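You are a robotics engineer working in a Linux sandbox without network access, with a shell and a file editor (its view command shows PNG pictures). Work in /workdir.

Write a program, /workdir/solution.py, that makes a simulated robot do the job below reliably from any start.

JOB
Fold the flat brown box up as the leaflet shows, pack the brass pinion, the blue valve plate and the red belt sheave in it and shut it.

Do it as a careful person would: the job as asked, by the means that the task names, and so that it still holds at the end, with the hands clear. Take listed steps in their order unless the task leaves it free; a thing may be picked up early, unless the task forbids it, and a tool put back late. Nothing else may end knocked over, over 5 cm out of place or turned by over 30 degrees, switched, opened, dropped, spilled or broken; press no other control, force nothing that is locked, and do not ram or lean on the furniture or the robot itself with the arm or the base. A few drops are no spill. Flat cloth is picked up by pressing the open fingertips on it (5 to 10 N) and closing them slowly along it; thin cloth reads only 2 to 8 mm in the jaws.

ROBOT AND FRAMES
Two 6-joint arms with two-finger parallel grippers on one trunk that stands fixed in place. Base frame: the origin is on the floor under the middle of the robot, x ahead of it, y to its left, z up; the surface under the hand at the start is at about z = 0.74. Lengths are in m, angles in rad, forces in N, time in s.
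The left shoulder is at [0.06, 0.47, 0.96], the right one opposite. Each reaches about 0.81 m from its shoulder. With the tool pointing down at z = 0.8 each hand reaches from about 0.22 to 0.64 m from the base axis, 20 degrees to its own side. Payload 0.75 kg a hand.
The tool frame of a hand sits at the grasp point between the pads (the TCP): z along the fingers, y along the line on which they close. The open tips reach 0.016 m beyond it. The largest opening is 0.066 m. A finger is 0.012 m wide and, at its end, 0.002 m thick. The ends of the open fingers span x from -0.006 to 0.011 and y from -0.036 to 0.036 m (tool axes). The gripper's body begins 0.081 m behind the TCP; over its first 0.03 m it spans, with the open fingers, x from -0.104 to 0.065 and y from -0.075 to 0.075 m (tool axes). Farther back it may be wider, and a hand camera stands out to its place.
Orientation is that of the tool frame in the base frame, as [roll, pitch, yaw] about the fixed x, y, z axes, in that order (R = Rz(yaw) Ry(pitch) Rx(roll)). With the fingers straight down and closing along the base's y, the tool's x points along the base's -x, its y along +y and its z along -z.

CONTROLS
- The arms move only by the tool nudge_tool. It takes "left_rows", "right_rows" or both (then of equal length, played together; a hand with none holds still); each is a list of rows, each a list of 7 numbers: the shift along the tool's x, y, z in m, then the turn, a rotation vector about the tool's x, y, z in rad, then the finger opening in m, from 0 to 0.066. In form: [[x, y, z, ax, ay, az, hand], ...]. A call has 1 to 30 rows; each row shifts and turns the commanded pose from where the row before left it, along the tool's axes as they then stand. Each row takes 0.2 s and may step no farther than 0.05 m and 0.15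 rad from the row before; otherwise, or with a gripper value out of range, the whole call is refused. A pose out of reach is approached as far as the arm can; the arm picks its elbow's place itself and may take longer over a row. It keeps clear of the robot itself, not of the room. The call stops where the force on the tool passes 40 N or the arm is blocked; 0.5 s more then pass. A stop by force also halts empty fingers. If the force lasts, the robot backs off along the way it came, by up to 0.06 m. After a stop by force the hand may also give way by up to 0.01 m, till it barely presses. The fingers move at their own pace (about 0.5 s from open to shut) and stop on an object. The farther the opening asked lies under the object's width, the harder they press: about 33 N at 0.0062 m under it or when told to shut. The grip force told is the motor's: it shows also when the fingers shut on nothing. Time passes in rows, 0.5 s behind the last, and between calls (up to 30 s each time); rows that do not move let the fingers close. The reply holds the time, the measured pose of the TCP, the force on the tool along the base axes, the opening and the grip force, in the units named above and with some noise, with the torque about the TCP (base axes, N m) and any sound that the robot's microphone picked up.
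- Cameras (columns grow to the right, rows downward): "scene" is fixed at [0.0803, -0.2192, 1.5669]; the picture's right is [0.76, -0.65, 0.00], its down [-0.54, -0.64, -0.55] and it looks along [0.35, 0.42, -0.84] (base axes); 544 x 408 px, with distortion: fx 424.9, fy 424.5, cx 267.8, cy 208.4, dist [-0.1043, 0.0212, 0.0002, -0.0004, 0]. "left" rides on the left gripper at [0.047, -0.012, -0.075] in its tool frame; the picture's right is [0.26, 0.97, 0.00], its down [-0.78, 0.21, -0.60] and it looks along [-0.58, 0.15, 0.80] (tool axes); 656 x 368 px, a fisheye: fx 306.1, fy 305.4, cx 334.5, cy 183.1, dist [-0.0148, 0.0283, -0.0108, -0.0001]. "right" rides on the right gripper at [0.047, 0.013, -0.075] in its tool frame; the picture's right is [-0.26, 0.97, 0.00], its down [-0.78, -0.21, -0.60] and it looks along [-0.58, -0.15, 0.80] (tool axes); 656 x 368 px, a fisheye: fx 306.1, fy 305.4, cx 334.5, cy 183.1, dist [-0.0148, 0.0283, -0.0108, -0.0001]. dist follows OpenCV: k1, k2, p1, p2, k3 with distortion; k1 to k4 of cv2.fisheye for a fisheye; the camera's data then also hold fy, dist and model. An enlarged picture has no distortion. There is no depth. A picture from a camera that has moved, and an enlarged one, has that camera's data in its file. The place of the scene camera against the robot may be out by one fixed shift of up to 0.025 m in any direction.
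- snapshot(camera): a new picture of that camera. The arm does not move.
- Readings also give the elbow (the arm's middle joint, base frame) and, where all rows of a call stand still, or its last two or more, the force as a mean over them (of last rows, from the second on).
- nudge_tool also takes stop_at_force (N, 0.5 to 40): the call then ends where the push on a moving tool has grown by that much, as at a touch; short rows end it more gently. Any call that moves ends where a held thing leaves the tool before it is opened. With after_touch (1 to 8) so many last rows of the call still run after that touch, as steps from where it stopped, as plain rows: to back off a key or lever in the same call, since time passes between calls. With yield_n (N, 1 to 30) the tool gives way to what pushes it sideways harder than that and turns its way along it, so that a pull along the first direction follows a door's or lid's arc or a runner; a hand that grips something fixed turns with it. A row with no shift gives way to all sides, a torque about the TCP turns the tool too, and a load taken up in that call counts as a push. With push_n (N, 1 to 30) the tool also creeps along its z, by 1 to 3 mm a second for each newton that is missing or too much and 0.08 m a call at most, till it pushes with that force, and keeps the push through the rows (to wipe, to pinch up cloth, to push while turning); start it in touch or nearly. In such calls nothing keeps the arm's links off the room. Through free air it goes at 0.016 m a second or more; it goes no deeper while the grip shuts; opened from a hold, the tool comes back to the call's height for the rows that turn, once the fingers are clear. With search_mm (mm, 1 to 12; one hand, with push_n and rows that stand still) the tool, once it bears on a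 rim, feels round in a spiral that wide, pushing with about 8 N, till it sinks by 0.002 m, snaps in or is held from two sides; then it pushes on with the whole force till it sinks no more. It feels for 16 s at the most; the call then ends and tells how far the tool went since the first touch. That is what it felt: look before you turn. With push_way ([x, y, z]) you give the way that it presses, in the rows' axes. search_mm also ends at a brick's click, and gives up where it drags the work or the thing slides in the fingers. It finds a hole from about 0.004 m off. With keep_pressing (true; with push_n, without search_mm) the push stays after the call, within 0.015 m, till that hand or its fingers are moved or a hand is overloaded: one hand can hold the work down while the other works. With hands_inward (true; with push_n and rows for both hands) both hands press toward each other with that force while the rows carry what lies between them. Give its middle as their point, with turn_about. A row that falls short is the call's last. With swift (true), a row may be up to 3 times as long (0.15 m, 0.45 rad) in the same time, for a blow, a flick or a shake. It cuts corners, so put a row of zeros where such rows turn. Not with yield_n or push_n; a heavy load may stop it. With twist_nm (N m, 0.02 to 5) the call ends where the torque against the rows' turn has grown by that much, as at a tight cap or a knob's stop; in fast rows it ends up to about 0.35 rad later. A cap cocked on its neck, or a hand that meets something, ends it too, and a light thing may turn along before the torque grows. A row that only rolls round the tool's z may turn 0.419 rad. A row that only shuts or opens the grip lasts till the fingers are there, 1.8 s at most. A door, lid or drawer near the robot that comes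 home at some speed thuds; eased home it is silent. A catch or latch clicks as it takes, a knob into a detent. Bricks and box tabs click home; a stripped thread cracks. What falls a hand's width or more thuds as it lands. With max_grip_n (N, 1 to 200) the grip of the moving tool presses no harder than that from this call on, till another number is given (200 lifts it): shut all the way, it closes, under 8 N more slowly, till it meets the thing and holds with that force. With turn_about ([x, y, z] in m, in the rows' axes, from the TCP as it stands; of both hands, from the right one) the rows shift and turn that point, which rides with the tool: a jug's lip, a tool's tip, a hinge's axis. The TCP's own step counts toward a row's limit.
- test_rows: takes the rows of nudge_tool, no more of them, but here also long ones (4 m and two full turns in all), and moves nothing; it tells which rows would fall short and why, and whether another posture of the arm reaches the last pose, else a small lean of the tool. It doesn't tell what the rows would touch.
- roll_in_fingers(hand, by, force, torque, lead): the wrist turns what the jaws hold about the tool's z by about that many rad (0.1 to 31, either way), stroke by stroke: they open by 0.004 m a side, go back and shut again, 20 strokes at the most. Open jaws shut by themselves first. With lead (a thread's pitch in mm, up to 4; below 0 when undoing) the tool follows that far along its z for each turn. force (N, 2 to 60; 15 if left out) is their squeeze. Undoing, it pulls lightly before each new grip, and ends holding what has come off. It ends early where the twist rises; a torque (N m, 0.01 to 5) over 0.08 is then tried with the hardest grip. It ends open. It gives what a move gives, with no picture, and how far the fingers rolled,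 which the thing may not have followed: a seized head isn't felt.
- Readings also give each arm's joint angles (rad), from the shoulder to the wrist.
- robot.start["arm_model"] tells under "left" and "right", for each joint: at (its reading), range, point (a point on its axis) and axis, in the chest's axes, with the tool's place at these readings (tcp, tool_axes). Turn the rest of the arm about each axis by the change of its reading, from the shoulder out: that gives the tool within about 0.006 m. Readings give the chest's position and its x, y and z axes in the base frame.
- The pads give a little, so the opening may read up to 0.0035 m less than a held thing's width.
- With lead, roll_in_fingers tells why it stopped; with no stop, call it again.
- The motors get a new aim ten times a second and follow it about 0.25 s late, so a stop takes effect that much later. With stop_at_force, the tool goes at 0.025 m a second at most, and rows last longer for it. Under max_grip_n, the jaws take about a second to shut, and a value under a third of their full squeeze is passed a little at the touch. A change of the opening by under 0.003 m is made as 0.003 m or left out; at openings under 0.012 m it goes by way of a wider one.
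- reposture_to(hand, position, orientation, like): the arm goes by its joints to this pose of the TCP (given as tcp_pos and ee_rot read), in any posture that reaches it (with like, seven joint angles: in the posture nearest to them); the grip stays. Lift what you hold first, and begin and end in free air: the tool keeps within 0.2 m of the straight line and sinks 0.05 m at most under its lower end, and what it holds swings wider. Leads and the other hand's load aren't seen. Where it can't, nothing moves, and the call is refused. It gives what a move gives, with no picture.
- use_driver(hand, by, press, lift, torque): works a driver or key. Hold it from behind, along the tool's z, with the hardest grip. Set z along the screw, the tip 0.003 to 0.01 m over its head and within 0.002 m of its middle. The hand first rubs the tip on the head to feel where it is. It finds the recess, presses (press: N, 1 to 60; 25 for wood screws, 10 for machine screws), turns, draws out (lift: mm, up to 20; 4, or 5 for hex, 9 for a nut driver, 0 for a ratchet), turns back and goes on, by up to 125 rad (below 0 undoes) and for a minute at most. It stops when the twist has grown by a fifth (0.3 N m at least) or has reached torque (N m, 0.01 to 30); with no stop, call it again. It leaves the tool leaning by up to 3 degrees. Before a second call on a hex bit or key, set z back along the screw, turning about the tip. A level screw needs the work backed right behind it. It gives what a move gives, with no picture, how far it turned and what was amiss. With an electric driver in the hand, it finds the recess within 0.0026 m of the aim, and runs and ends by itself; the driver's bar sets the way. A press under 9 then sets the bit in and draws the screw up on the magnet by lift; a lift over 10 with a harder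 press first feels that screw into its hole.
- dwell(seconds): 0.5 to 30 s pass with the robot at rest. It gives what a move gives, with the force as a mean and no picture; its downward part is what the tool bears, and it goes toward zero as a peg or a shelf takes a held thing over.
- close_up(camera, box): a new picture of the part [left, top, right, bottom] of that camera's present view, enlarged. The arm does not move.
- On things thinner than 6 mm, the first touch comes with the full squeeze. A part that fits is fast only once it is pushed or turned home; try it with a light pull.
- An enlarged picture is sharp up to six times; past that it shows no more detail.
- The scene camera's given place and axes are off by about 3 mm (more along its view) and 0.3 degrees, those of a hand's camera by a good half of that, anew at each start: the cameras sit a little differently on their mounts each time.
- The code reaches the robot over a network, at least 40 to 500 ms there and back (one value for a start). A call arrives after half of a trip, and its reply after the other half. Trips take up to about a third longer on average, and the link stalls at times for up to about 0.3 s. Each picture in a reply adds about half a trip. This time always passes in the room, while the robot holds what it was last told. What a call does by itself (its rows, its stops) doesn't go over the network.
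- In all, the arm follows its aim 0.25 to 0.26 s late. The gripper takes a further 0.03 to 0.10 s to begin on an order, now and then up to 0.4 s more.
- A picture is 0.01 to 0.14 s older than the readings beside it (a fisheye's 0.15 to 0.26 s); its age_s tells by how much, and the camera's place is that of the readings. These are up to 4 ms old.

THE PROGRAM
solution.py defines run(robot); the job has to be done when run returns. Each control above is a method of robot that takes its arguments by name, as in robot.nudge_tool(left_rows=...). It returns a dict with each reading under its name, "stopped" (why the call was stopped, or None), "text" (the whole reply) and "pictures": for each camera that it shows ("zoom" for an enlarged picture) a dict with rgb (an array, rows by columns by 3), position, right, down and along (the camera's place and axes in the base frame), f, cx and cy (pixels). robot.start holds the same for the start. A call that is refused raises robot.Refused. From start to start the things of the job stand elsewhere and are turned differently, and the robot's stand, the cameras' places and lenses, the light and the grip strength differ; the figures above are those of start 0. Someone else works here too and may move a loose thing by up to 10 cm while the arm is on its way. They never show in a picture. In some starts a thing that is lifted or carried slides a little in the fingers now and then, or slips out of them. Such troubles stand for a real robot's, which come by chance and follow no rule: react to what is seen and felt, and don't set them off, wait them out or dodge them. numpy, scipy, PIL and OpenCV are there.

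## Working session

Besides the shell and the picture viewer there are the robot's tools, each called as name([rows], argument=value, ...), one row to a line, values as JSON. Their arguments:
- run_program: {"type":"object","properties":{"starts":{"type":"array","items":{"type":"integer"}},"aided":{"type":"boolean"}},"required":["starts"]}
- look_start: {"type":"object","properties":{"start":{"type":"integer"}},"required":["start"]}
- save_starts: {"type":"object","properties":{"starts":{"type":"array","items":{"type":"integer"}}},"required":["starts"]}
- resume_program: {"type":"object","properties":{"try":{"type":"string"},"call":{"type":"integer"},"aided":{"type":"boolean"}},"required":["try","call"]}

Start 0 reads:
clock: 0.0
left_tcp_pos: [0.3233, 0.144, 1.0006]
left_ee_rot: [3.124, -0.012, 3.138]
left_contact_force: [-0.1, -0.3, -0.4]
left_torque: [-0.01, 0.04, 0.02]
left_gripper_width: 0.066
left_finger_force: 0.1
left_joint angles: [0.892, 0.229, 0.0, 1.471, 0.0, 1.464, 0.888]
left_elbow: [0.139, 0.3721, 1.239]
right_tcp_pos: [0.3337, -0.1138, 1.0405]
right_ee_rot: [-3.124, -0.014, -3.134]
right_contact_force: [-0.3, -0.5, -0.4]
right_torque: [-0.02, 0.0, 0.02]
right_gripper_width: 0.066
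right_finger_force: 0.3
right_joint angles: [0.916, 0.332, 0.0, 1.185, 0.002, 1.648, 0.908]
right_elbow: [0.154, -0.3481, 1.224]
chest position: [-0.0001, -0.0001, 0.9601]
chest axes: [[1.0, 0.0, 0.0], [0.0, 1.0, 0.0], [0.0, 0.0, 1.0]]
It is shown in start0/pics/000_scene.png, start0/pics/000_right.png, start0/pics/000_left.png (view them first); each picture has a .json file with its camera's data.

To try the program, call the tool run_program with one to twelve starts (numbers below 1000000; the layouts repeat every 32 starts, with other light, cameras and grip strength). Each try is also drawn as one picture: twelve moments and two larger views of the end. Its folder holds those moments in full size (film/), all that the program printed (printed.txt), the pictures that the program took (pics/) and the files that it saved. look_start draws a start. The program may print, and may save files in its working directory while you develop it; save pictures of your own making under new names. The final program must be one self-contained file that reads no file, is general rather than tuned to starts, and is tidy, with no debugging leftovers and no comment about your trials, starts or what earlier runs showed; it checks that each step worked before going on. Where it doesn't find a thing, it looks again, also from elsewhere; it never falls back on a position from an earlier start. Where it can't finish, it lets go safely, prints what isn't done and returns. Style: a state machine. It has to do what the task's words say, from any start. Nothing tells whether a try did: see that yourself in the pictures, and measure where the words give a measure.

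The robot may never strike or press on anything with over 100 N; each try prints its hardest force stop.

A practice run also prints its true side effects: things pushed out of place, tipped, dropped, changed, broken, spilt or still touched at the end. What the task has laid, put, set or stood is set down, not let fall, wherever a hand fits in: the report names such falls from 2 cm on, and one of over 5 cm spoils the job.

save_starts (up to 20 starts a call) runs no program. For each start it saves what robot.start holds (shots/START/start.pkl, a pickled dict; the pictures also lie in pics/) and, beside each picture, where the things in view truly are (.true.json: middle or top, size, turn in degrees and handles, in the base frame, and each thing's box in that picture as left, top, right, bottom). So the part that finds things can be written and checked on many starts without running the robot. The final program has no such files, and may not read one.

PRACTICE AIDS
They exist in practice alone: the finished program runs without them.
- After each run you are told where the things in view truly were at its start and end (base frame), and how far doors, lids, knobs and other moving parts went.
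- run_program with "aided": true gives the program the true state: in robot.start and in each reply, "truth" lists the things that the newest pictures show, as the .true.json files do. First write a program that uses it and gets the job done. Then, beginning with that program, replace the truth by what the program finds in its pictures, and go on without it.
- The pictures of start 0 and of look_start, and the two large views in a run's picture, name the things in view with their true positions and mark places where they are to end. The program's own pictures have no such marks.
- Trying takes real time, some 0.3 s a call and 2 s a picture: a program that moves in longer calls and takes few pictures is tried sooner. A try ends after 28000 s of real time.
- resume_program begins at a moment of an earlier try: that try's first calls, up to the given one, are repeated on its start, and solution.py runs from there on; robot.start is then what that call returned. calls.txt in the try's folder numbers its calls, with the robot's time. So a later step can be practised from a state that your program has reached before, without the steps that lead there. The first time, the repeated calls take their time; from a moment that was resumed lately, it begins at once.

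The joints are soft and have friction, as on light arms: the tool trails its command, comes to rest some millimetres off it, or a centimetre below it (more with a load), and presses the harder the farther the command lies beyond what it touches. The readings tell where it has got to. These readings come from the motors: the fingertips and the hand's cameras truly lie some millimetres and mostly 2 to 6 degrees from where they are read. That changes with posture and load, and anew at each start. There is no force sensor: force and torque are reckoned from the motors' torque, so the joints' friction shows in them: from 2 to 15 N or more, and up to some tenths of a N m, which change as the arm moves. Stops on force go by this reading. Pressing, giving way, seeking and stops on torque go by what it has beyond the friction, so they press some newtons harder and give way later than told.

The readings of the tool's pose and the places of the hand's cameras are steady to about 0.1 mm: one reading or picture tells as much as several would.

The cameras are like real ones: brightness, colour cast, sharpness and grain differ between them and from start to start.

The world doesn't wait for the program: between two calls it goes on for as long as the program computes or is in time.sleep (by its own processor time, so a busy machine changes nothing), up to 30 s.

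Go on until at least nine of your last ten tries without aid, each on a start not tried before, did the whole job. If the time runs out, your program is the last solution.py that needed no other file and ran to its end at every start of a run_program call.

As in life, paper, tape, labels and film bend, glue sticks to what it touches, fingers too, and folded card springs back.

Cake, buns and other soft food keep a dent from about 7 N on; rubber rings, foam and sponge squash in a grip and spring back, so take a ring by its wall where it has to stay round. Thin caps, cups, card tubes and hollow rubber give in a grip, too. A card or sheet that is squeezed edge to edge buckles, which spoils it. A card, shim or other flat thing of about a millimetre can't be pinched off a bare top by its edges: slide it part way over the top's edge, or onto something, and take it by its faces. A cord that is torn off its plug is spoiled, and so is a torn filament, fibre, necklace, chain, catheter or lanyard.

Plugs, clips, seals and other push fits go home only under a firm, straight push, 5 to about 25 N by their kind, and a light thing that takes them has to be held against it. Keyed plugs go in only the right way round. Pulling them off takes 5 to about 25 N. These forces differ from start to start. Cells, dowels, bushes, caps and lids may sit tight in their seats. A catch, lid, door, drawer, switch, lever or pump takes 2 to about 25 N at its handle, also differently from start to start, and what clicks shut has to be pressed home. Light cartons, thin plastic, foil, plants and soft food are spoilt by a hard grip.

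```bash
cd /workdir; ls -laR . | head -50; nproc; free -g; python3 -c "import cv2, scipy, numpy; print(cv2.__version__, scipy.__version__, numpy.__version__)"; cat start0/pics/*.json
```

```text
.:
total 16
drwxr-xr-x  4 agent agent 4096 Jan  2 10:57 .
drwxr-xr-x 22 root  root  4096 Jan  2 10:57 ..
drwxr-xr-x  2 agent agent 4096 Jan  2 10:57 pics
drwxr-xr-x  3 agent agent 4096 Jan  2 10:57 start0

./pics:
total 8
drwxr-xr-x 2 agent agent 4096 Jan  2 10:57 .
drwxr-xr-x 4 agent agent 4096 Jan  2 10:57 ..

./start0:
total 12
drwxr-xr-x 3 agent agent 4096 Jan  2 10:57 .
drwxr-xr-x 4 agent agent 4096 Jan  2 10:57 ..
drwxr-xr-x 2 agent agent 4096 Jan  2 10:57 pics

./start0/pics:
total 940
drwxr-xr-x 2 agent agent   4096 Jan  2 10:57 .
drwxr-xr-x 3 agent agent   4096 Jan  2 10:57 ..
-rw-r--r-- 1 agent agent    276 Jan  1  1970 000_left.json
-rw-r--r-- 1 agent agent 278737 Jan  1  1970 000_left.png
-rw-r--r-- 1 agent agent    278 Jan  1  1970 000_right.json
-rw-r--r-- 1 agent agent 297014 Jan  1  1970 000_right.png
-rw-r--r-- 1 agent agent    277 Jan  1  1970 000_scene.json
-rw-r--r-- 1 agent agent 358384 Jan  1  1970 000_scene.png
2
               total        used        free      shared  buff/cache   available
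Mem:               3           0           3           0           0           3
Swap:              0           0           0
4.12.0 1.16.1 2.3.5
{"position": [0.2771, 0.1294, 1.0762], "right": [-0.2536, 0.9671, 0.0187], "down": [0.7829, 0.1939, 0.5912], "along": [0.5682, 0.1646, -0.8063], "f": 306.1, "cx": 334.5, "cy": 183.1, "fy": 305.4, "dist": [-0.0148, 0.0283, -0.0108, -0.0001], "model": "fisheye", "age_s": 0.183}{"position": [0.2872, -0.1005, 1.1165], "right": [0.2488, 0.9684, -0.0206], "down": [0.7848, -0.189, 0.5903], "along": [0.5677, -0.1631, -0.8069], "f": 306.1, "cx": 334.5, "cy": 183.1, "fy": 305.4, "dist": [-0.0148, 0.0283, -0.0108, -0.0001], "model": "fisheye", "age_s": 0.228}{"position": [0.0803, -0.2192, 1.5669], "right": [0.7631, -0.6463, 0.0], "down": [-0.5404, -0.638, -0.5485], "along": [0.3545, 0.4185, -0.8361], "f": 424.9, "cx": 267.8, "cy": 208.4, "fy": 424.5, "dist": [-0.1043, 0.0212, 0.0002, -0.0004, 0], "model": "radial", "age_s": 0.051}
```

View /workdir/start0/pics/000_scene.png

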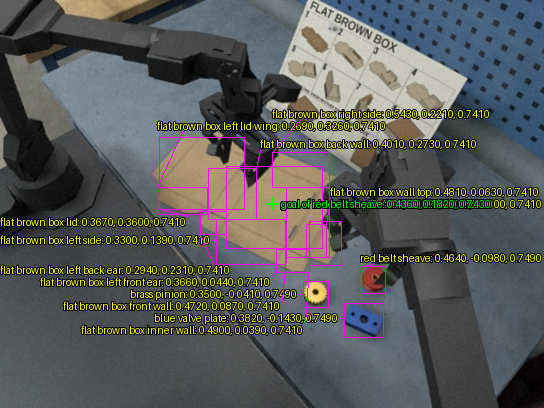

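View /workdir/start0/pics/000_right.png

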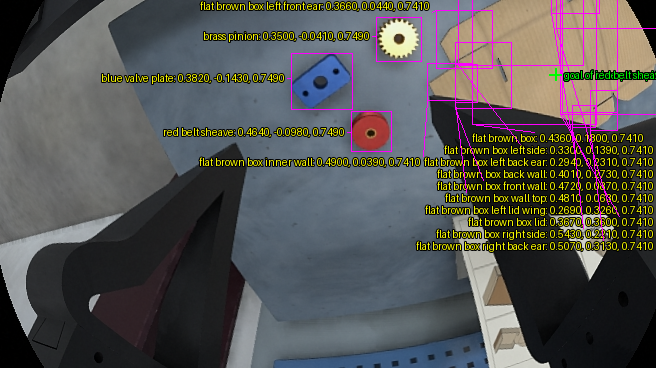

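View /workdir/start0/pics/000_left.png

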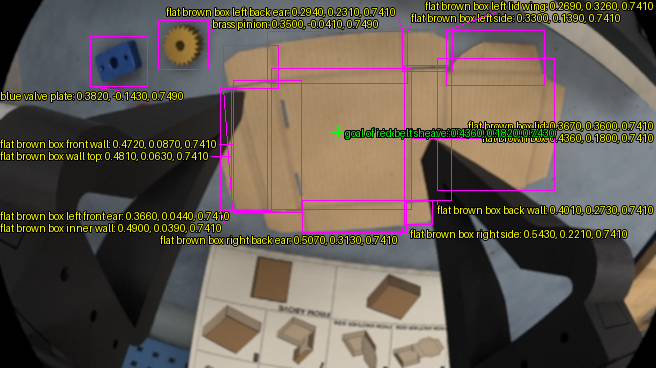

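save_starts(starts=[0,1,2,3,4,5,6,7,8,9,10,11,12,13,14,15])

```text
shots/0: start.pkl, pics/000_scene.true.json, pics/000_right.true.json, pics/000_left.true.json
shots/1: start.pkl, pics/000_scene.true.json, pics/000_right.true.json, pics/000_left.true.json
shots/2: start.pkl, pics/000_scene.true.json, pics/000_right.true.json, pics/000_left.true.json
shots/3: start.pkl, pics/000_scene.true.json, pics/000_right.true.json, pics/000_left.true.json
shots/4: start.pkl, pics/000_scene.true.json, pics/000_right.true.json, pics/000_left.true.json
shots/5: start.pkl, pics/000_scene.true.json, pics/000_right.true.json, pics/000_left.true.json
shots/6: start.pkl, pics/000_scene.true.json, pics/000_right.true.json, pics/000_left.true.json
shots/7: start.pkl, pics/000_scene.true.json, pics/000_right.true.json, pics/000_left.true.json
shots/8: start.pkl, pics/000_scene.true.json, pics/000_right.true.json, pics/000_left.true.json
shots/9: start.pkl, pics/000_scene.true.json, pics/000_right.true.json, pics/000_left.true.json
shots/10: start.pkl, pics/000_scene.true.json, pics/000_right.true.json, pics/000_left.true.json
shots/11: start.pkl, pics/000_scene.true.json, pics/000_right.true.json, pics/000_left.true.json
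shots/12: start.pkl, pics/000_scene.true.json, pics/000_right.true.json, pics/000_left.true.json
shots/13: start.pkl, pics/000_scene.true.json, pics/000_right.true.json, pics/000_left.true.json
shots/14: start.pkl, pics/000_scene.true.json, pics/000_right.true.json, pics/000_left.true.json
shots/15: start.pkl, pics/000_scene.true.json, pics/000_right.true.json, pics/000_left.true.json
```

```bash
cd /workdir; ls -R shots | head -30; cat shots/0/pics/000_scene.true.json
```

```text
shots:
0
1
10
11
12
13
14
15
2
3
4
5
6
7
8
9

shots/0:
pics
start.pkl

shots/0/pics:
000_left.json
000_left.png
000_left.true.json
000_right.json
000_right.png
000_right.true.json
000_scene.json
{"time_s": 0.0, "things": [{"name": "flat brown box", "centre": [0.436, 0.18, 0.741], "size": [0.183, 0.153, 0.003], "yaw": 21.0, "tilt": 0, "foot_top_z": [0.74, 0.743], "box": [226, 166, 322, 248]}, {"name": "brass pinion", "centre": [0.35, -0.041, 0.749], "size": [0.047, 0.047, 0.018], "yaw": -85.0, "tilt": 0, "foot_top_z": [0.74, 0.758], "box": [303, 281, 328, 307]}, {"name": "flat brown box inside", "top": [0.436, 0.182, 0.743], "size": [0.156, 0.116], "yaw": 21.0}, {"name": "blue valve plate", "centre": [0.382, -0.143, 0.749], "size": [0.066, 0.04, 0.018], "yaw": -67.0, "tilt": 0, "foot_top_z": [0.74, 0.758], "box": [344, 303, 383, 337]}, {"name": "red belt sheave", "centre": [0.464, -0.098, 0.749], "size": [0.05, 0.05, 0.018], "yaw": -1.0, "tilt": 0, "foot_top_z": [0.74, 0.758], "box": [361, 266, 385, 293]}, {"name": "flat brown box left side", "centre": [0.33, 0.139, 0.741], "moves": "turns", "axis": [-0.36, 0.93, 0.0], "pivot": [0.351, 0.147, 0.741], "now": 0.0, "shut_open": [90.0, 0.0], "box": [216, 219, 285, 264]}, {"name": "flat brown box left back ear", "centre": [0.294, 0.231, 0.741], "handles":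 [[0.296, 0.252, 0.741]], "moves": "turns", "axis": [0.93, 0.36, 0.0], "pivot": [0.303, 0.207, 0.741], "now": 0.0, "shut_open": [90.0, 0.0], "box": [200, 211, 226, 234]}, {"name": "flat brown box left front ear", "centre": [0.366, 0.044, 0.741], "handles": [[0.383, 0.027, 0.741]], "moves": "turns", "axis": [-0.93, -0.36, 0.0], "pivot": [0.355, 0.071, 0.741], "now": -0.0, "shut_open": [90.0, 0.0], "box": [276, 249, 309, 272]}, {"name": "flat brown box back wall", "centre": [0.401, 0.273, 0.741], "moves": "turns", "axis": [0.93, 0.36, 0.0], "pivot": [0.409, 0.252, 0.741], "now": -0.0, "shut_open": [90.0, 0.0], "box": [208, 168, 256, 219]}, {"name": "flat brown box front wall", "centre": [0.472, 0.087, 0.741], "moves": "turns", "axis": [-0.93, -0.36, 0.0], "pivot": [0.464, 0.109, 0.741], "now": -0.0, "shut_open": [90.0, 0.0], "box": [286, 187, 329, 257]}, {"name": "flat brown box wall top", "centre": [0.481, 0.063, 0.741], "moves": "turns", "axis": [-0.93, -0.36, 0.0], "pivot": [0.48, 0.067, 0.741], "now": -0.0, "shut_open": [90.0, 0.0], "box": [306, 224, 326, 257]}, {"name": "flat brown box left lid wing", "centre": [0.269, 0.326, 0.741], "handles": [[0.254, 0.331, 0.741]], "moves": "turns", "axis": [-0.36, 0.93, 0.0], "pivot": [0.286, 0.329, 0.741], "now": 0.0, "shut_open": [90.0, 0.0], "box": [157, 187, 207, 214]}, {"name": "flat brown box inner wall", "centre": [0.49, 0.039, 0.741], "handles": [[0.495, 0.026, 0.741]], "moves": "turns", "axis": [-0.93, -0.36, 0.0], "pivot": [0.482, 0.06, 0.741], "now": 0.0, "shut_open": [90.0, 0.0], "box": [309, 221, 341, 265]}, {"name": "flat brown box lid", "centre": [0.367, 0.36, 0.741], "moves": "turns", "axis": [0.93, 0.36, 0.0], "pivot": [0.393, 0.294, 0.741], "now": 0.0, "shut_open": [90.0, 0.0], "box": [159, 137, 244, 209]}, {"name":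 "flat brown box right side", "centre": [0.543, 0.221, 0.741], "moves": "turns", "axis": [0.36, -0.93, 0.0], "pivot": [0.522, 0.213, 0.741], "now": 0.0, "shut_open": [90.0, 0.0], "box": [272, 152, 329, 187]}, {"name": "flat brown box right back ear", "centre": [0.507, 0.313, 0.741], "handles": [[0.496, 0.329, 0.741]], "moves": "turns", "axis": [0.93, 0.36, 0.0], "pivot": [0.517, 0.289, 0.741], "now": 0.0, "shut_open": [90.0, 0.0]}]}
```

```bash
cd /workdir; python3 -c "
import pickle,json,glob
s=pickle.load(open('shots/0/start.pkl','rb'))
for k,v in s.items():
    if k=='pictures':
        for c,p in v.items(): print(c,{a:(b.shape if a=='rgb' else b) for a,b in p.items()})
    else: print(k,':',v)
print()
for i in range(16):
    T={}
    for c in ['scene','left','right']:
        for t in json.load(open(f'shots/{i}/pics/000_{c}.true.json'))['things']: T[t['name']]=t
    print(i,[(n[:10],T[n]['centre'],T[n]['size'],T[n]['yaw']) for n in T if 'size' in T[n] and 'centre' in T[n]], T.get('flat brown box inside'))
"
python3 - <<'E'
from PIL import Image
W=Image.new('RGB',(544*4,408*4))
for i in range(16):
    W.paste(Image.open(f'/workdir/shots/{i}/pics/000_scene.png'),((i%4)*544,(i//4)*408))
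W.save('/tmp/m.png')
E
```

```text
stopped : None
text : clock: 0.0
left_tcp_pos: [0.3233, 0.144, 1.0006]
left_ee_rot: [3.124, -0.012, 3.138]
left_contact_force: [-0.1, -0.3, -0.4]
left_torque: [-0.01, 0.04, 0.02]
left_gripper_width: 0.066
left_finger_force: 0.1
left_joint angles: [0.892, 0.229, 0.0, 1.471, 0.0, 1.464, 0.888]
left_elbow: [0.139, 0.3721, 1.239]
right_tcp_pos: [0.3337, -0.1138, 1.0405]
right_ee_rot: [-3.124, -0.014, -3.134]
right_contact_force: [-0.3, -0.5, -0.4]
right_torque: [-0.02, 0.0, 0.02]
right_gripper_width: 0.066
right_finger_force: 0.3
right_joint angles: [0.916, 0.332, 0.0, 1.185, 0.002, 1.648, 0.908]
right_elbow: [0.154, -0.3481, 1.224]
chest position: [-0.0001, -0.0001, 0.9601]
chest axes: [[1.0, 0.0, 0.0], [0.0, 1.0, 0.0], [0.0, 0.0, 1.0]]
clock : 0.0
left_tcp_pos : [0.3233, 0.144, 1.0006]
left_ee_rot : [3.124, -0.012, 3.138]
left_contact_force : [-0.1, -0.3, -0.4]
left_torque : [-0.01, 0.04, 0.02]
left_gripper_width : 0.066
left_finger_force : 0.1
left_joint angles : [0.892, 0.229, 0.0, 1.471, 0.0, 1.464, 0.888]
left_elbow : [0.139, 0.3721, 1.239]
right_tcp_pos : [0.3337, -0.1138, 1.0405]
right_ee_rot : [-3.124, -0.014, -3.134]
right_contact_force : [-0.3, -0.5, -0.4]
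right_torque : [-0.02, 0.0, 0.02]
right_gripper_width : 0.066
right_finger_force : 0.3
right_joint angles : [0.916, 0.332, 0.0, 1.185, 0.002, 1.648, 0.908]
right_elbow : [0.154, -0.3481, 1.224]
chest position : [-0.0001, -0.0001, 0.9601]
chest axes : [[1.0, 0.0, 0.0], [0.0, 1.0, 0.0], [0.0, 0.0, 1.0]]
scene {'position': array([ 0.0803, -0.2192,  1.5669]), 'right': array([ 0.7631, -0.6463,  0.    ]), 'down': array([-0.5404, -0.638 , -0.5485]), 'along': array([ 0.3545,  0.4185, -0.8361]), 'f': 424.9, 'cx': 267.8, 'cy': 208.4, 'fy': 424.5, 'dist': array([-0.1043,  0.0212,  0.0002, -0.0004,  0.    ]), 'model': 'radial', 'age_s': 0.051, 'rgb': (408, 544, 3)}
right {'position': array([ 0.2872, -0.1005,  1.1165]), 'right': array([ 0.2488,  0.9684, -0.0206]), 'down': array([ 0.7848, -0.189 ,  0.5903]), 'along': array([ 0.5677, -0.1631, -0.8069]), 'f': 306.1, 'cx': 334.5, 'cy': 183.1, 'fy': 305.4, 'dist': array([-0.0148,  0.0283, -0.0108, -0.0001]), 'model': 'fisheye', 'age_s': 0.228, 'rgb': (368, 656, 3)}
left {'position': array([0.2771, 0.1294, 1.0762]), 'right': array([-0.2536,  0.9671,  0.0187]), 'down': array([0.7829, 0.1939, 0.5912]), 'along': array([ 0.5682,  0.1646, -0.8063]), 'f': 306.1, 'cx': 334.5, 'cy': 183.1, 'fy': 305.4, 'dist': array([-0.0148,  0.0283, -0.0108, -0.0001]), 'model': 'fisheye', 'age_s': 0.183, 'rgb': (368, 656, 3)}
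arm_model : {'left': {'at': [0.89204, 0.22777, 0.0, 1.47131, -0.00035, 1.46381, 0.8882], 'range': [[-3.05433, 3.05433], [-1.81514, 1.22173], [0.0, 0.0], [0.03491, 3.10669], [-3.05433, 3.05433], [-1.8326, 2.19911], [-3.05433, 3.05433]], 'point': [[0.06, 0.47, -0.0481], [0.06, 0.47, 0.0], [0.06, 0.47, 0.0], [0.139, 0.3721, 0.2788], [0.2635, 0.2177, 0.2532], [0.3258, 0.1405, 0.2404], [0.3244, 0.1423, 0.1357]], 'axis': [[0.0, 0.0, -1.0], [0.7783, 0.6279, 0.0], [0.0, 0.0, 0.0], [0.7783, 0.6279, 0.0], [-0.6227, 0.7719, 0.1279], [0.7783, 0.6278, 0.0003], [0.0131, -0.0168, 0.9998]], 'slides': [False, False, False, False, False, False, False], 'tcp': [0.3232, 0.1439, 0.0407], 'tool_axes': [[-0.9999, 0.003, 0.0124], [0.0032, 0.9999, 0.0167], [-0.0124, 0.0168, -0.9998]]}, 'right': {'at': [0.9156, 0.33231, 0.0, 1.1849, 0.00087, 1.64689, 0.90827], 'range': [[-3.05433, 3.05433], [-1.81514, 1.22173], [0.0, 0.0], [0.03491, 3.10669], [-3.05433, 3.05433], [-1.8326, 2.19911], [-3.05433, 3.05433]], 'point': [[0.06, -0.47, -0.048], [0.06, -0.47, 0.0], [0.06, -0.47, 0.0], [0.1539, -0.3478, 0.2642], [0.2756, -0.1894, 0.2748], [0.3364, -0.1102, 0.2802], [0.3349, -0.112, 0.1755]], 'axis': [[0.0, 0.0, 1.0], [-0.793, 0.6093, 0.0], [0.0, 0.0, 0.0], [-0.793, 0.6093, 0.0], [0.6084, 0.7918, 0.0535], [-0.793, 0.6092, 0.0009], [-0.0145, -0.0174, -0.9997]], 'slides': [False, False, False, False, False, False, False], 'tcp': [0.3336, -0.1137, 0.0805], 'tool_axes': [[-0.9999, -0.0066, 0.0138], [-0.0068, 0.9998, -0.0173], [-0.0137, -0.0174, -0.9998]]}}

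0 [('flat brown', [0.436, 0.18, 0.741], [0.183, 0.153, 0.003], 21.0), ('brass pini', [0.35, -0.041, 0.749], [0.047, 0.047, 0.018], -85.0), ('blue valve', [0.382, -0.143, 0.749], [0.066, 0.04, 0.018], -67.0), ('red belt s', [0.464, -0.098, 0.749], [0.05, 0.05, 0.018], -1.0)] {'name': 'flat brown box inside', 'top': [0.436, 0.182, 0.743], 'size': [0.156, 0.116], 'yaw': 21.0}
1 [('flat brown', [0.405, 0.091, 0.741], [0.183, 0.153, 0.003], 23.0), ('brass pini', [0.319, -0.123, 0.749], [0.047, 0.047, 0.018], 133.0), ('blue valve', [0.579, -0.146, 0.749], [0.066, 0.04, 0.018], 159.0), ('red belt s', [0.48, -0.099, 0.749], [0.05, 0.05, 0.018], 8.0)] {'name': 'flat brown box inside', 'top': [0.404, 0.093, 0.743], 'size': [0.156, 0.116], 'yaw': 23.0}
2 [('flat brown', [0.41, 0.209, 0.741], [0.183, 0.153, 0.003], 17.0), ('brass pini', [0.513, -0.178, 0.749], [0.047, 0.047, 0.018], -158.0), ('blue valve', [0.365, -0.1, 0.749], [0.066, 0.04, 0.018], 62.0), ('red belt s', [0.365, -0.229, 0.749], [0.05, 0.05, 0.018], 7.0)] {'name': 'flat brown box inside', 'top': [0.409, 0.21, 0.743], 'size': [0.156, 0.116], 'yaw': 17.0}
3 [('flat brown', [0.469, 0.159, 0.741], [0.183, 0.153, 0.003], 10.0), ('brass pini', [0.262, -0.136, 0.749], [0.047, 0.047, 0.018], -81.0), ('blue valve', [0.344, -0.115, 0.749], [0.066, 0.04, 0.018], -79.0), ('red belt s', [0.568, -0.132, 0.749], [0.05, 0.05, 0.018], -56.0)] {'name': 'flat brown box inside', 'top': [0.469, 0.161, 0.743], 'size': [0.156, 0.116], 'yaw': 10.0}
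4 [('flat brown', [0.392, 0.004, 0.741], [0.183, 0.153, 0.003], -28.0), ('brass pini', [0.326, -0.302, 0.749], [0.047, 0.047, 0.018], 19.0), ('blue valve', [0.509, -0.22, 0.749], [0.066, 0.04, 0.018], -106.0), ('red belt s', [0.584, -0.29, 0.749], [0.05, 0.05, 0.018], -176.0)] {'name': 'flat brown box inside', 'top': [0.393, 0.006, 0.743], 'size': [0.156, 0.116], 'yaw': -28.0}
5 [('flat brown', [0.503, 0.198, 0.741], [0.183, 0.153, 0.003], 3.0), ('brass pini', [0.339, -0.046, 0.749], [0.047, 0.047, 0.018], -150.0), ('blue valve', [0.48, -0.083, 0.749], [0.066, 0.04, 0.018], -146.0), ('red belt s', [0.397, -0.179, 0.749], [0.05, 0.05, 0.018], -103.0)] {'name': 'flat brown box inside', 'top': [0.503, 0.2, 0.743], 'size': [0.156, 0.116], 'yaw': 3.0}
6 [('flat brown', [0.382, 0.317, 0.741], [0.183, 0.153, 0.003], 2.0), ('brass pini', [0.418, 0.002, 0.749], [0.047, 0.047, 0.018], 59.0), ('blue valve', [0.515, 0.026, 0.749], [0.066, 0.04, 0.018], 59.0), ('red belt s', [0.465, -0.183, 0.749], [0.05, 0.05, 0.018], -172.0)] {'name': 'flat brown box inside', 'top': [0.382, 0.319, 0.743], 'size': [0.156, 0.116], 'yaw': 2.0}
7 [('flat brown', [0.348, 0.102, 0.741], [0.183, 0.153, 0.003], 3.0), ('brass pini', [0.541, -0.043, 0.749], [0.047, 0.047, 0.018], 1.0), ('blue valve', [0.525, -0.208, 0.749], [0.066, 0.04, 0.018], -43.0), ('red belt s', [0.427, -0.156, 0.749], [0.05, 0.05, 0.018], -140.0)] {'name': 'flat brown box inside', 'top': [0.348, 0.104, 0.743], 'size': [0.156, 0.116], 'yaw': 3.0}
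8 [('flat brown', [0.468, 0.15, 0.741], [0.183, 0.153, 0.003], 29.0), ('brass pini', [0.416, -0.27, 0.749], [0.047, 0.047, 0.018], 176.0), ('blue valve', [0.653, -0.144, 0.749], [0.066, 0.04, 0.018], 161.0), ('red belt s', [0.4, -0.167, 0.749], [0.05, 0.05, 0.018], -12.0)] {'name': 'flat brown box inside', 'top': [0.467, 0.151, 0.743], 'size': [0.156, 0.116], 'yaw': 29.0}
9 [('flat brown', [0.439, 0.175, 0.741], [0.183, 0.153, 0.003], -11.0), ('brass pini', [0.44, -0.144, 0.749], [0.047, 0.047, 0.018], -84.0), ('blue valve', [0.35, -0.117, 0.749], [0.066, 0.04, 0.018], 0.0), ('red belt s', [0.468, -0.302, 0.749], [0.05, 0.05, 0.018], 81.0)] {'name': 'flat brown box inside', 'top': [0.439, 0.176, 0.743], 'size': [0.156, 0.116], 'yaw': -11.0}
10 [('flat brown', [0.387, 0.083, 0.741], [0.183, 0.153, 0.003], -37.0), ('brass pini', [0.284, -0.095, 0.749], [0.047, 0.047, 0.018], 175.0), ('blue valve', [0.391, -0.317, 0.749], [0.066, 0.04, 0.018], -6.0), ('red belt s', [0.551, -0.123, 0.749], [0.05, 0.05, 0.018], -70.0)] {'name': 'flat brown box inside', 'top': [0.388, 0.085, 0.743], 'size': [0.156, 0.116], 'yaw': -37.0}
11 [('flat brown', [0.371, 0.237, 0.741], [0.183, 0.153, 0.003], -39.0), ('brass pini', [0.511, -0.174, 0.749], [0.047, 0.047, 0.018], 161.0), ('blue valve', [0.48, -0.252, 0.749], [0.066, 0.04, 0.018], -8.0), ('red belt s', [0.47, -0.067, 0.749], [0.05, 0.05, 0.018], -22.0)] {'name': 'flat brown box inside', 'top': [0.372, 0.239, 0.743], 'size': [0.156, 0.116], 'yaw': -39.0}
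12 [('flat brown', [0.333, 0.156, 0.741], [0.183, 0.153, 0.003], 19.0), ('brass pini', [0.524, -0.181, 0.749], [0.047, 0.047, 0.018], 52.0), ('blue valve', [0.301, -0.077, 0.749], [0.066, 0.04, 0.018], -106.0), ('red belt s', [0.434, -0.18, 0.749], [0.05, 0.05, 0.018], 169.0)] {'name': 'flat brown box inside', 'top': [0.333, 0.158, 0.743], 'size': [0.156, 0.116], 'yaw': 19.0}
13 [('flat brown', [0.353, 0.12, 0.741], [0.183, 0.153, 0.003], 12.0), ('brass pini', [0.529, -0.104, 0.749], [0.047, 0.047, 0.018], 52.0), ('blue valve', [0.278, -0.16, 0.749], [0.066, 0.04, 0.018], 146.0), ('red belt s', [0.378, -0.175, 0.749], [0.05, 0.05, 0.018], 25.0)] {'name': 'flat brown box inside', 'top': [0.352, 0.122, 0.743], 'size': [0.156, 0.116], 'yaw': 12.0}
14 [('flat brown', [0.419, 0.017, 0.741], [0.183, 0.153, 0.003], -7.0), ('brass pini', [0.292, -0.276, 0.749], [0.047, 0.047, 0.018], -168.0), ('blue valve', [0.323, -0.189, 0.749], [0.066, 0.04, 0.018], 29.0), ('red belt s', [0.602, -0.138, 0.749], [0.05, 0.05, 0.018], -168.0)] {'name': 'flat brown box inside', 'top': [0.419, 0.019, 0.743], 'size': [0.156, 0.116], 'yaw': -7.0}
15 [('flat brown', [0.432, 0.074, 0.741], [0.183, 0.153, 0.003], -27.0), ('brass pini', [0.322, -0.188, 0.749], [0.047, 0.047, 0.018], -113.0), ('blue valve', [0.276, -0.271, 0.749], [0.066, 0.04, 0.018], -174.0), ('red belt s', [0.426, -0.275, 0.749], [0.05, 0.05, 0.018], 143.0)] {'name': 'flat brown box inside', 'top': [0.433, 0.076, 0.743], 'size': [0.156, 0.116], 'yaw': -27.0}
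```

View /tmp/m.png

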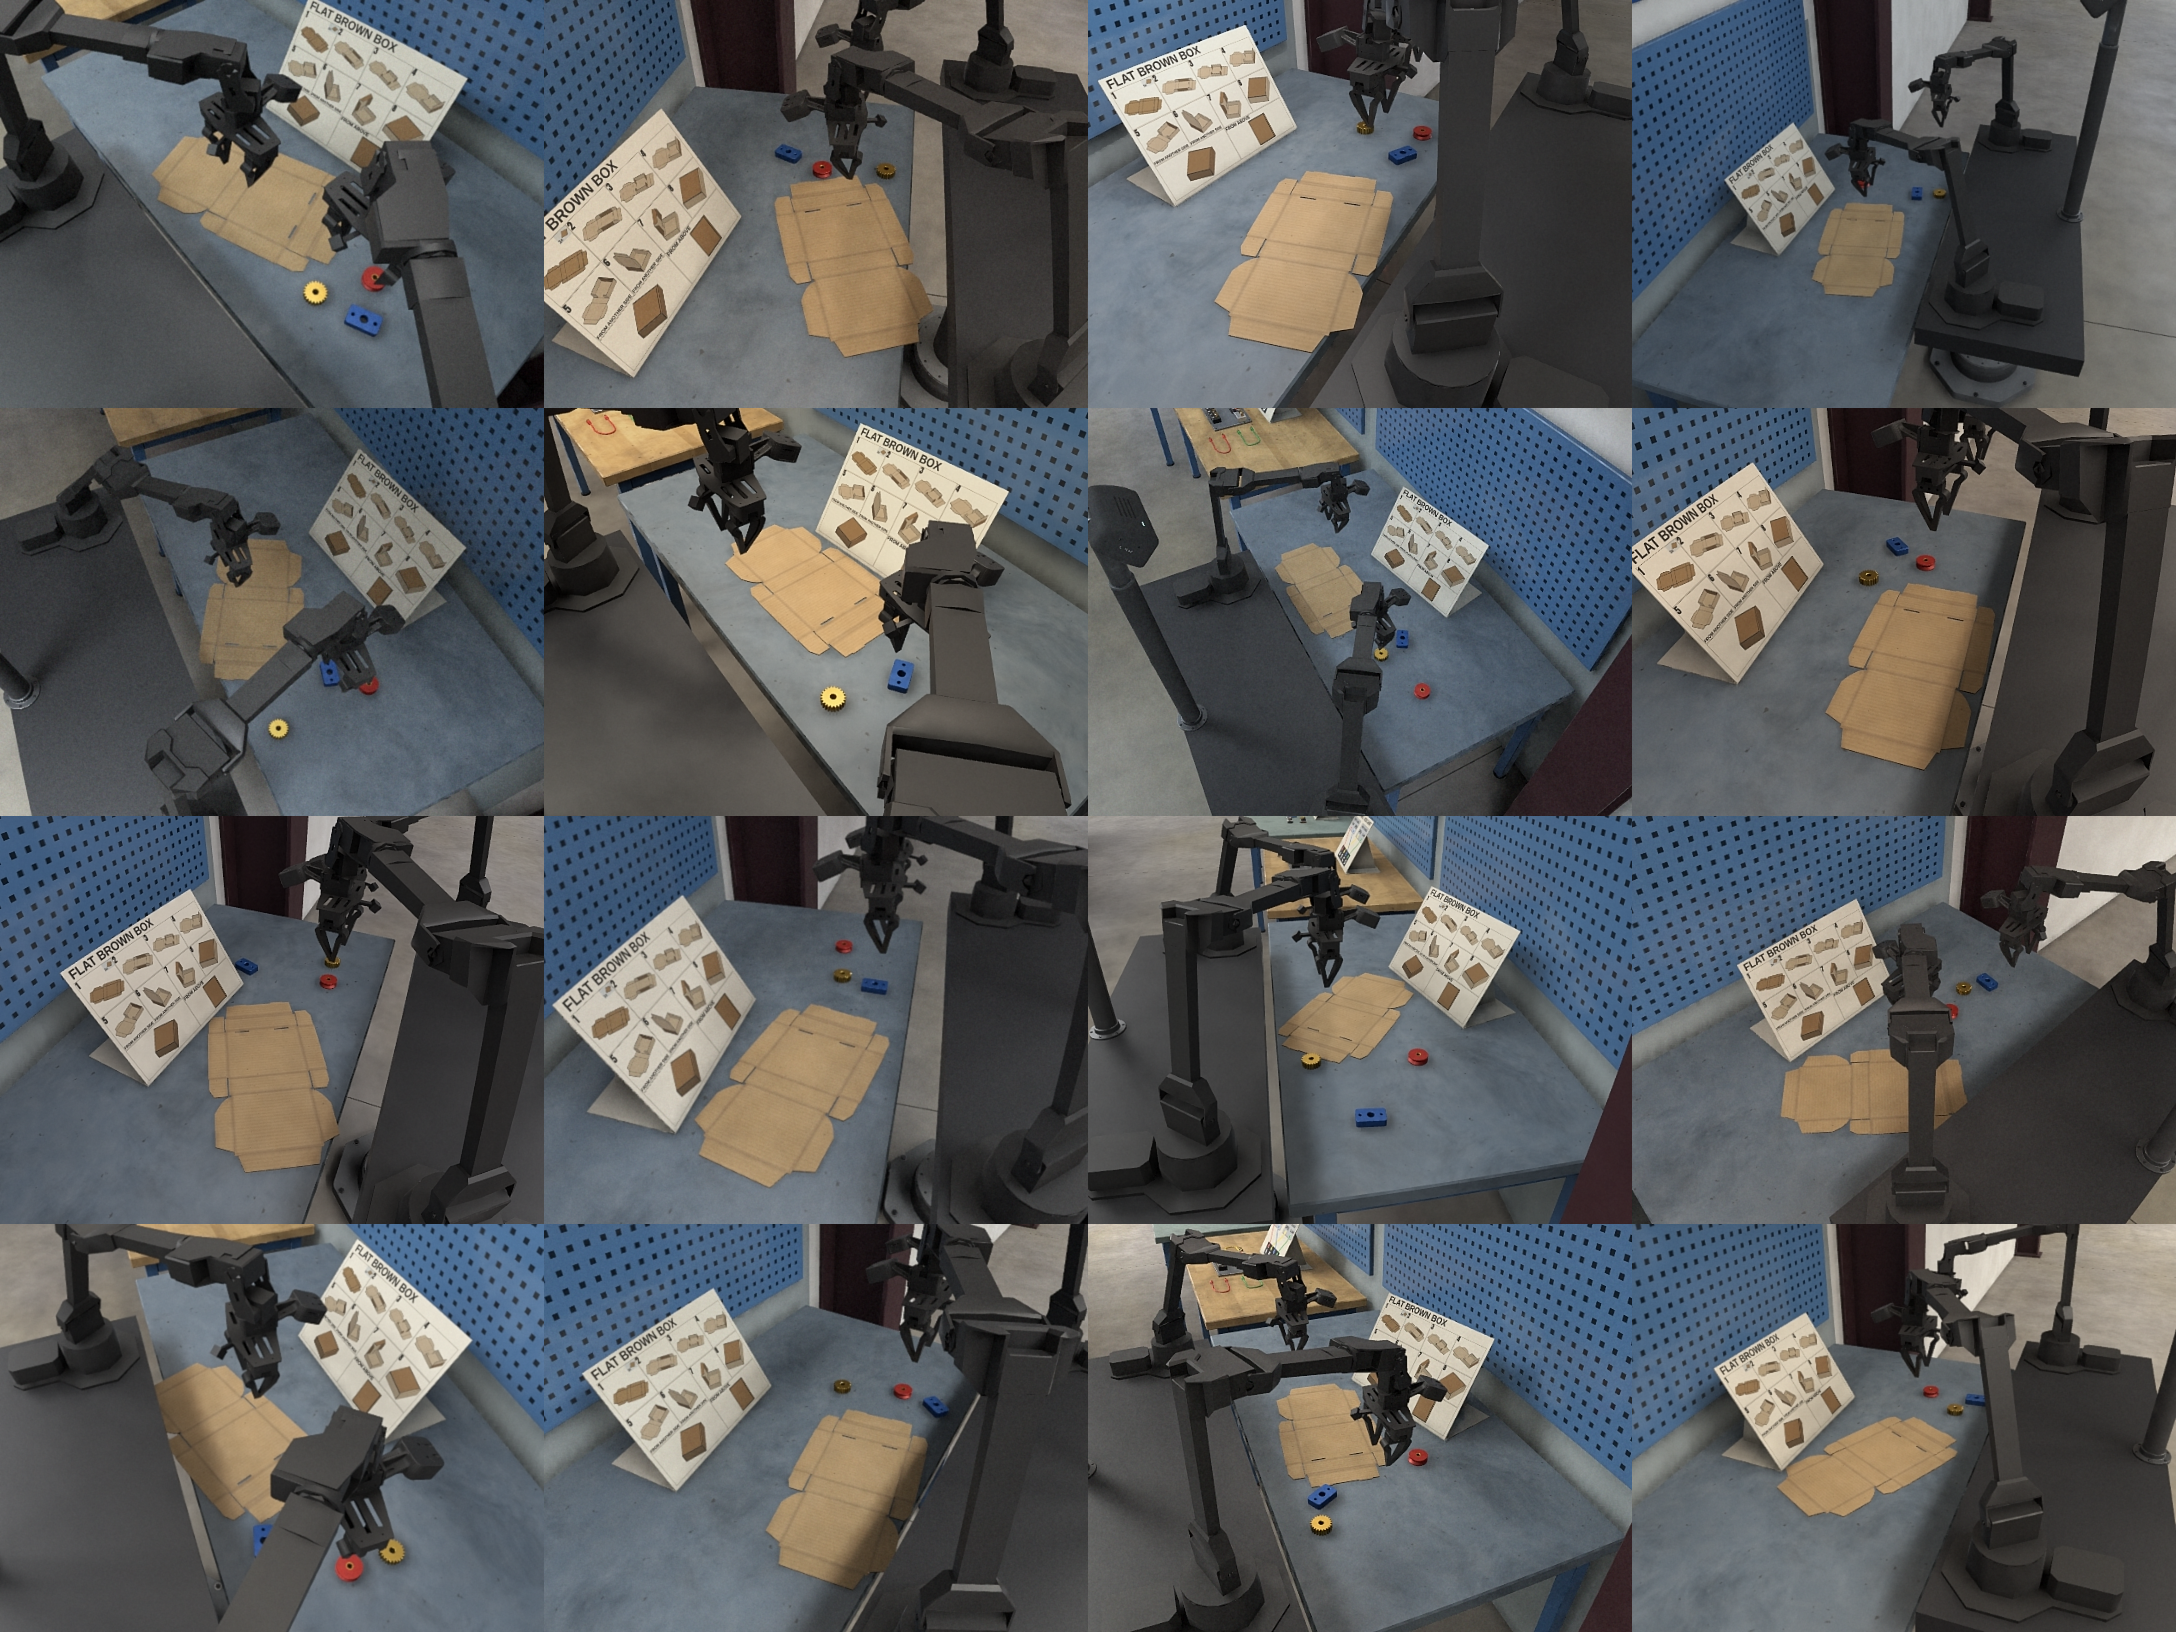

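```bash
cd /workdir; cat > solution.py <<'E'
import pickle
def run(robot):
    print(robot.start.keys())
    for b in ([0,20,220,210],[10,50,110,130],[70,30,170,110],[20,100,130,190],[90,60,200,150],[120,160,320,360]):
        r=robot.close_up(camera='scene',box=b)
        print(r['text'], r['pictures']['zoom']['rgb'].shape, {k:v for k,v in r['pictures']['zoom'].items() if k!='rgb'})
    print(r.keys())
    r=robot.nudge_tool(left_rows=[[0,0,0,0,0,0,0.0]]*3)
    print(r['text'], r['pictures'].keys())
    print(r.get('truth'))
    print(dir(robot))
E
```

```text
(no output)
```

run_program(starts=[2], aided=true)

```text
start 2: the program ran to its end; ended at 6 s after 7 calls; force stops 0; side effects: none; picture: runs/002_start2/film.png
truly, at the start (base frame, m): flat brown box middle [0.41, 0.209, 0.741], turned 17.0 degrees; brass pinion middle [0.513, -0.178, 0.749], turned -158.0 degrees; flat brown box inside top [0.409, 0.21, 0.743], turned 17.0 degrees; blue valve plate middle [0.365, -0.1, 0.749], turned 62.0 degrees; red belt sheave middle [0.365, -0.229, 0.749], turned 7.0 degrees; flat brown box left front ear middle [0.33, 0.078, 0.741], turned to -0.0 degrees (shut 90.0, open 0.0); flat brown box left side middle [0.3, 0.175, 0.741], turned to 0.0 degrees (shut 90.0, open 0.0); flat brown box front wall middle [0.438, 0.114, 0.741], turned to -0.0 degrees (shut 90.0, open 0.0); flat brown box wall top middle [0.446, 0.089, 0.741], turned to -0.0 degrees (shut 90.0, open 0.0); flat brown box inner wall middle [0.453, 0.064, 0.741], turned to 0.0 degrees (shut 90.0, open 0.0); flat brown box left back ear middle [0.272, 0.27, 0.741], turned to 0.0 degrees (shut 90.0, open 0.0); flat brown box back wall middle [0.381, 0.303, 0.741],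 turned to -0.0 degrees (shut 90.0, open 0.0); flat brown box right front ear middle [0.548, 0.144, 0.741], turned to -0.0 degrees (shut 90.0, open 0.0); flat brown box right side middle [0.519, 0.242, 0.741], turned to 0.0 degrees (shut 90.0, open 0.0); flat brown box left lid wing middle [0.253, 0.366, 0.741], turned to 0.0 degrees (shut 90.0, open 0.0); flat brown box right back ear middle [0.49, 0.336, 0.741], turned to 0.0 degrees (shut 90.0, open 0.0)
truly, at the end (base frame, m): flat brown box middle [0.41, 0.209, 0.741], turned 17.0 degrees; brass pinion middle [0.513, -0.178, 0.749], turned -158.0 degrees; flat brown box inside top [0.409, 0.21, 0.743], turned 17.0 degrees; blue valve plate middle [0.365, -0.1, 0.749], turned 62.0 degrees; red belt sheave middle [0.365, -0.229, 0.749], turned 7.0 degrees; flat brown box left front ear middle [0.33, 0.078, 0.741], turned to -0.0 degrees (shut 90.0, open 0.0); flat brown box left side middle [0.3, 0.175, 0.741], turned to 0.0 degrees (shut 90.0, open 0.0); flat brown box front wall middle [0.438, 0.114, 0.741], turned to -0.0 degrees (shut 90.0, open 0.0); flat brown box wall top middle [0.446, 0.089, 0.741], turned to -0.0 degrees (shut 90.0, open 0.0); flat brown box inner wall middle [0.453, 0.064, 0.741], turned to 0.0 degrees (shut 90.0, open 0.0); flat brown box left back ear middle [0.272, 0.27, 0.741], turned to 0.0 degrees (shut 90.0, open 0.0); flat brown box back wall middle [0.381, 0.303, 0.741], turned to -0.0 degrees (shut 90.0, open 0.0); flat brown box right front ear middle [0.548, 0.144, 0.741], turned to -0.0 degrees (shut 90.0, open 0.0); flat brown box right side middle [0.519, 0.242, 0.741], turned to 0.0 degrees (shut 90.0, open 0.0); flat brown box left lid wing middle [0.253, 0.366,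 0.741], turned to 0.0 degrees (shut 90.0, open 0.0); flat brown box right back ear middle [0.49, 0.336, 0.741], turned to 0.0 degrees (shut 90.0, open 0.0)
truly, parts that move: flat brown box left front ear turns from 90 (shut) to 0 (open) degrees: -0 at the start, -0 to -0 on the way, -0 at the end; flat brown box left side turns from 90 (shut) to 0 (open) degrees: 0 at the start, 0 to 0 on the way, 0 at the end; flat brown box front wall turns from 90 (shut) to 0 (open) degrees: -0 at the start, -0 to -0 on the way, -0 at the end; flat brown box wall top turns from 90 (shut) to 0 (open) degrees: -0 at the start, -0 to -0 on the way, -0 at the end; flat brown box inner wall turns from 90 (shut) to 0 (open) degrees: 0 at the start, 0 to 0 on the way, 0 at the end; flat brown box left back ear turns from 90 (shut) to 0 (open) degrees: 0 at the start, 0 to 0 on the way, 0 at the end; flat brown box back wall turns from 90 (shut) to 0 (open) degrees: -0 at the start, -0 to -0 on the way, -0 at the end; flat brown box right front ear turns from 90 (shut) to 0 (open) degrees: -0 at the start, -0 to -0 on the way, -0 at the end
175, 0.741], 'moves': 'turns', 'axis': [-0.29, 0.96, 0.0], 'pivot': [0.322, 0.182, 0.741], 'now': 0.0, 'shut_open': [90.0, 0.0]}, {'name': 'flat brown box front wall', 'centre': [0.438, 0.114, 0.741], 'moves': 'turns', 'axis': [-0.96, -0.29, 0.0], 'pivot': [0.432, 0.135, 0.741], 'now': -0.0, 'shut_open': [90.0, 0.0]}, {'name': 'flat brown box wall top', 'centre': [0.446, 0.089, 0.741], 'moves': 'turns', 'axis': [-0.96, -0.29, 0.0], 'pivot': [0.445, 0.092, 0.741], 'now': -0.0, 'shut_open': [90.0, 0.0]}, {'name': 'flat brown box inner wall', 'centre': [0.453, 0.064, 0.741], 'handles': [[0.457, 0.051, 0.741]], 'moves': 'turns', 'axis': [-0.96, -0.29, 0.0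], 'pivot': [0.447, 0.086, 0.741], 'now': 0.0, 'shut_open': [90.0, 0.0]}, {'name': 'flat brown box left back ear', 'centre': [0.272, 0.27, 0.741], 'handles': [[0.275, 0.291, 0.741]], 'moves': 'turns', 'axis': [0.96, 0.29, 0.0], 'pivot': [0.278, 0.245, 0.741], 'now': 0.0, 'shut_open': [90.0, 0.0]}, {'name': 'flat brown box back wall', 'centre': [0.381, 0.303, 0.741], 'moves': 'turns', 'axis': [0.96, 0.29, 0.0], 'pivot': [0.387, 0.282, 0.741], 'now': -0.0, 'shut_open': [90.0, 0.0]}, {'name': 'flat brown box right front ear', 'centre': [0.548, 0.144, 0.741], 'handles': [[0.551, 0.122, 0.741]], 'moves': 'turns', 'axis': [-0.96, -0.29, 0.0], 'pivot': [0.541, 0.172, 0.741], 'now': -0.0, 'shut_open': [90.0, 0.0]}, {'name': 'flat brown box right side', 'centre': [0.519, 0.242, 0.741], 'moves': 'turns', 'axis': [0.29, -0.96, 0.0], 'pivot': [0.497, 0.235, 0.741], 'now': 0.0, 'shut_open': [90.0, 0.0]}, {'name': 'flat brown box left lid wing', 'centre': [0.253, 0.366, 0.741], 'handles': [[0.239, 0.372, 0.741]], 'moves': 'turns', 'axis': [-0.29, 0.96, 0.0], 'pivot': [0.27, 0.368, 0.741], 'now': 0.0, 'shut_open': [90.0, 0.0]}, {'name': 'flat brown box right back ear', 'centre': [0.49, 0.336, 0.741], 'handles': [[0.48, 0.353, 0.741]], 'moves': 'turns', 'axis': [0.96, 0.29, 0.0], 'pivot': [0.498, 0.312, 0.741], 'now': 0.0, 'shut_open': [90.0, 0.0]}]
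['Refused', '__class__', '__copy__', '__deepcopy__', '__delattr__', '__dict__', '__dir__', '__doc__', '__eq__', '__firstlineno__', '__format__', '__ge__', '__getattr__', '__getattribute__', '__getstate__', '__gt__', '__hash__', '__init__', '__init_subclass__', '__le__', '__lt__', '__module__', '__ne__', '__new__', '__reduce__', '__reduce_ex__', '__repr__', '__setattr__', '__sizeof__', '__static_attributes__', '__str__', '__subclasshook__', '__weakref__', '_answer', '_n', 'start']
```

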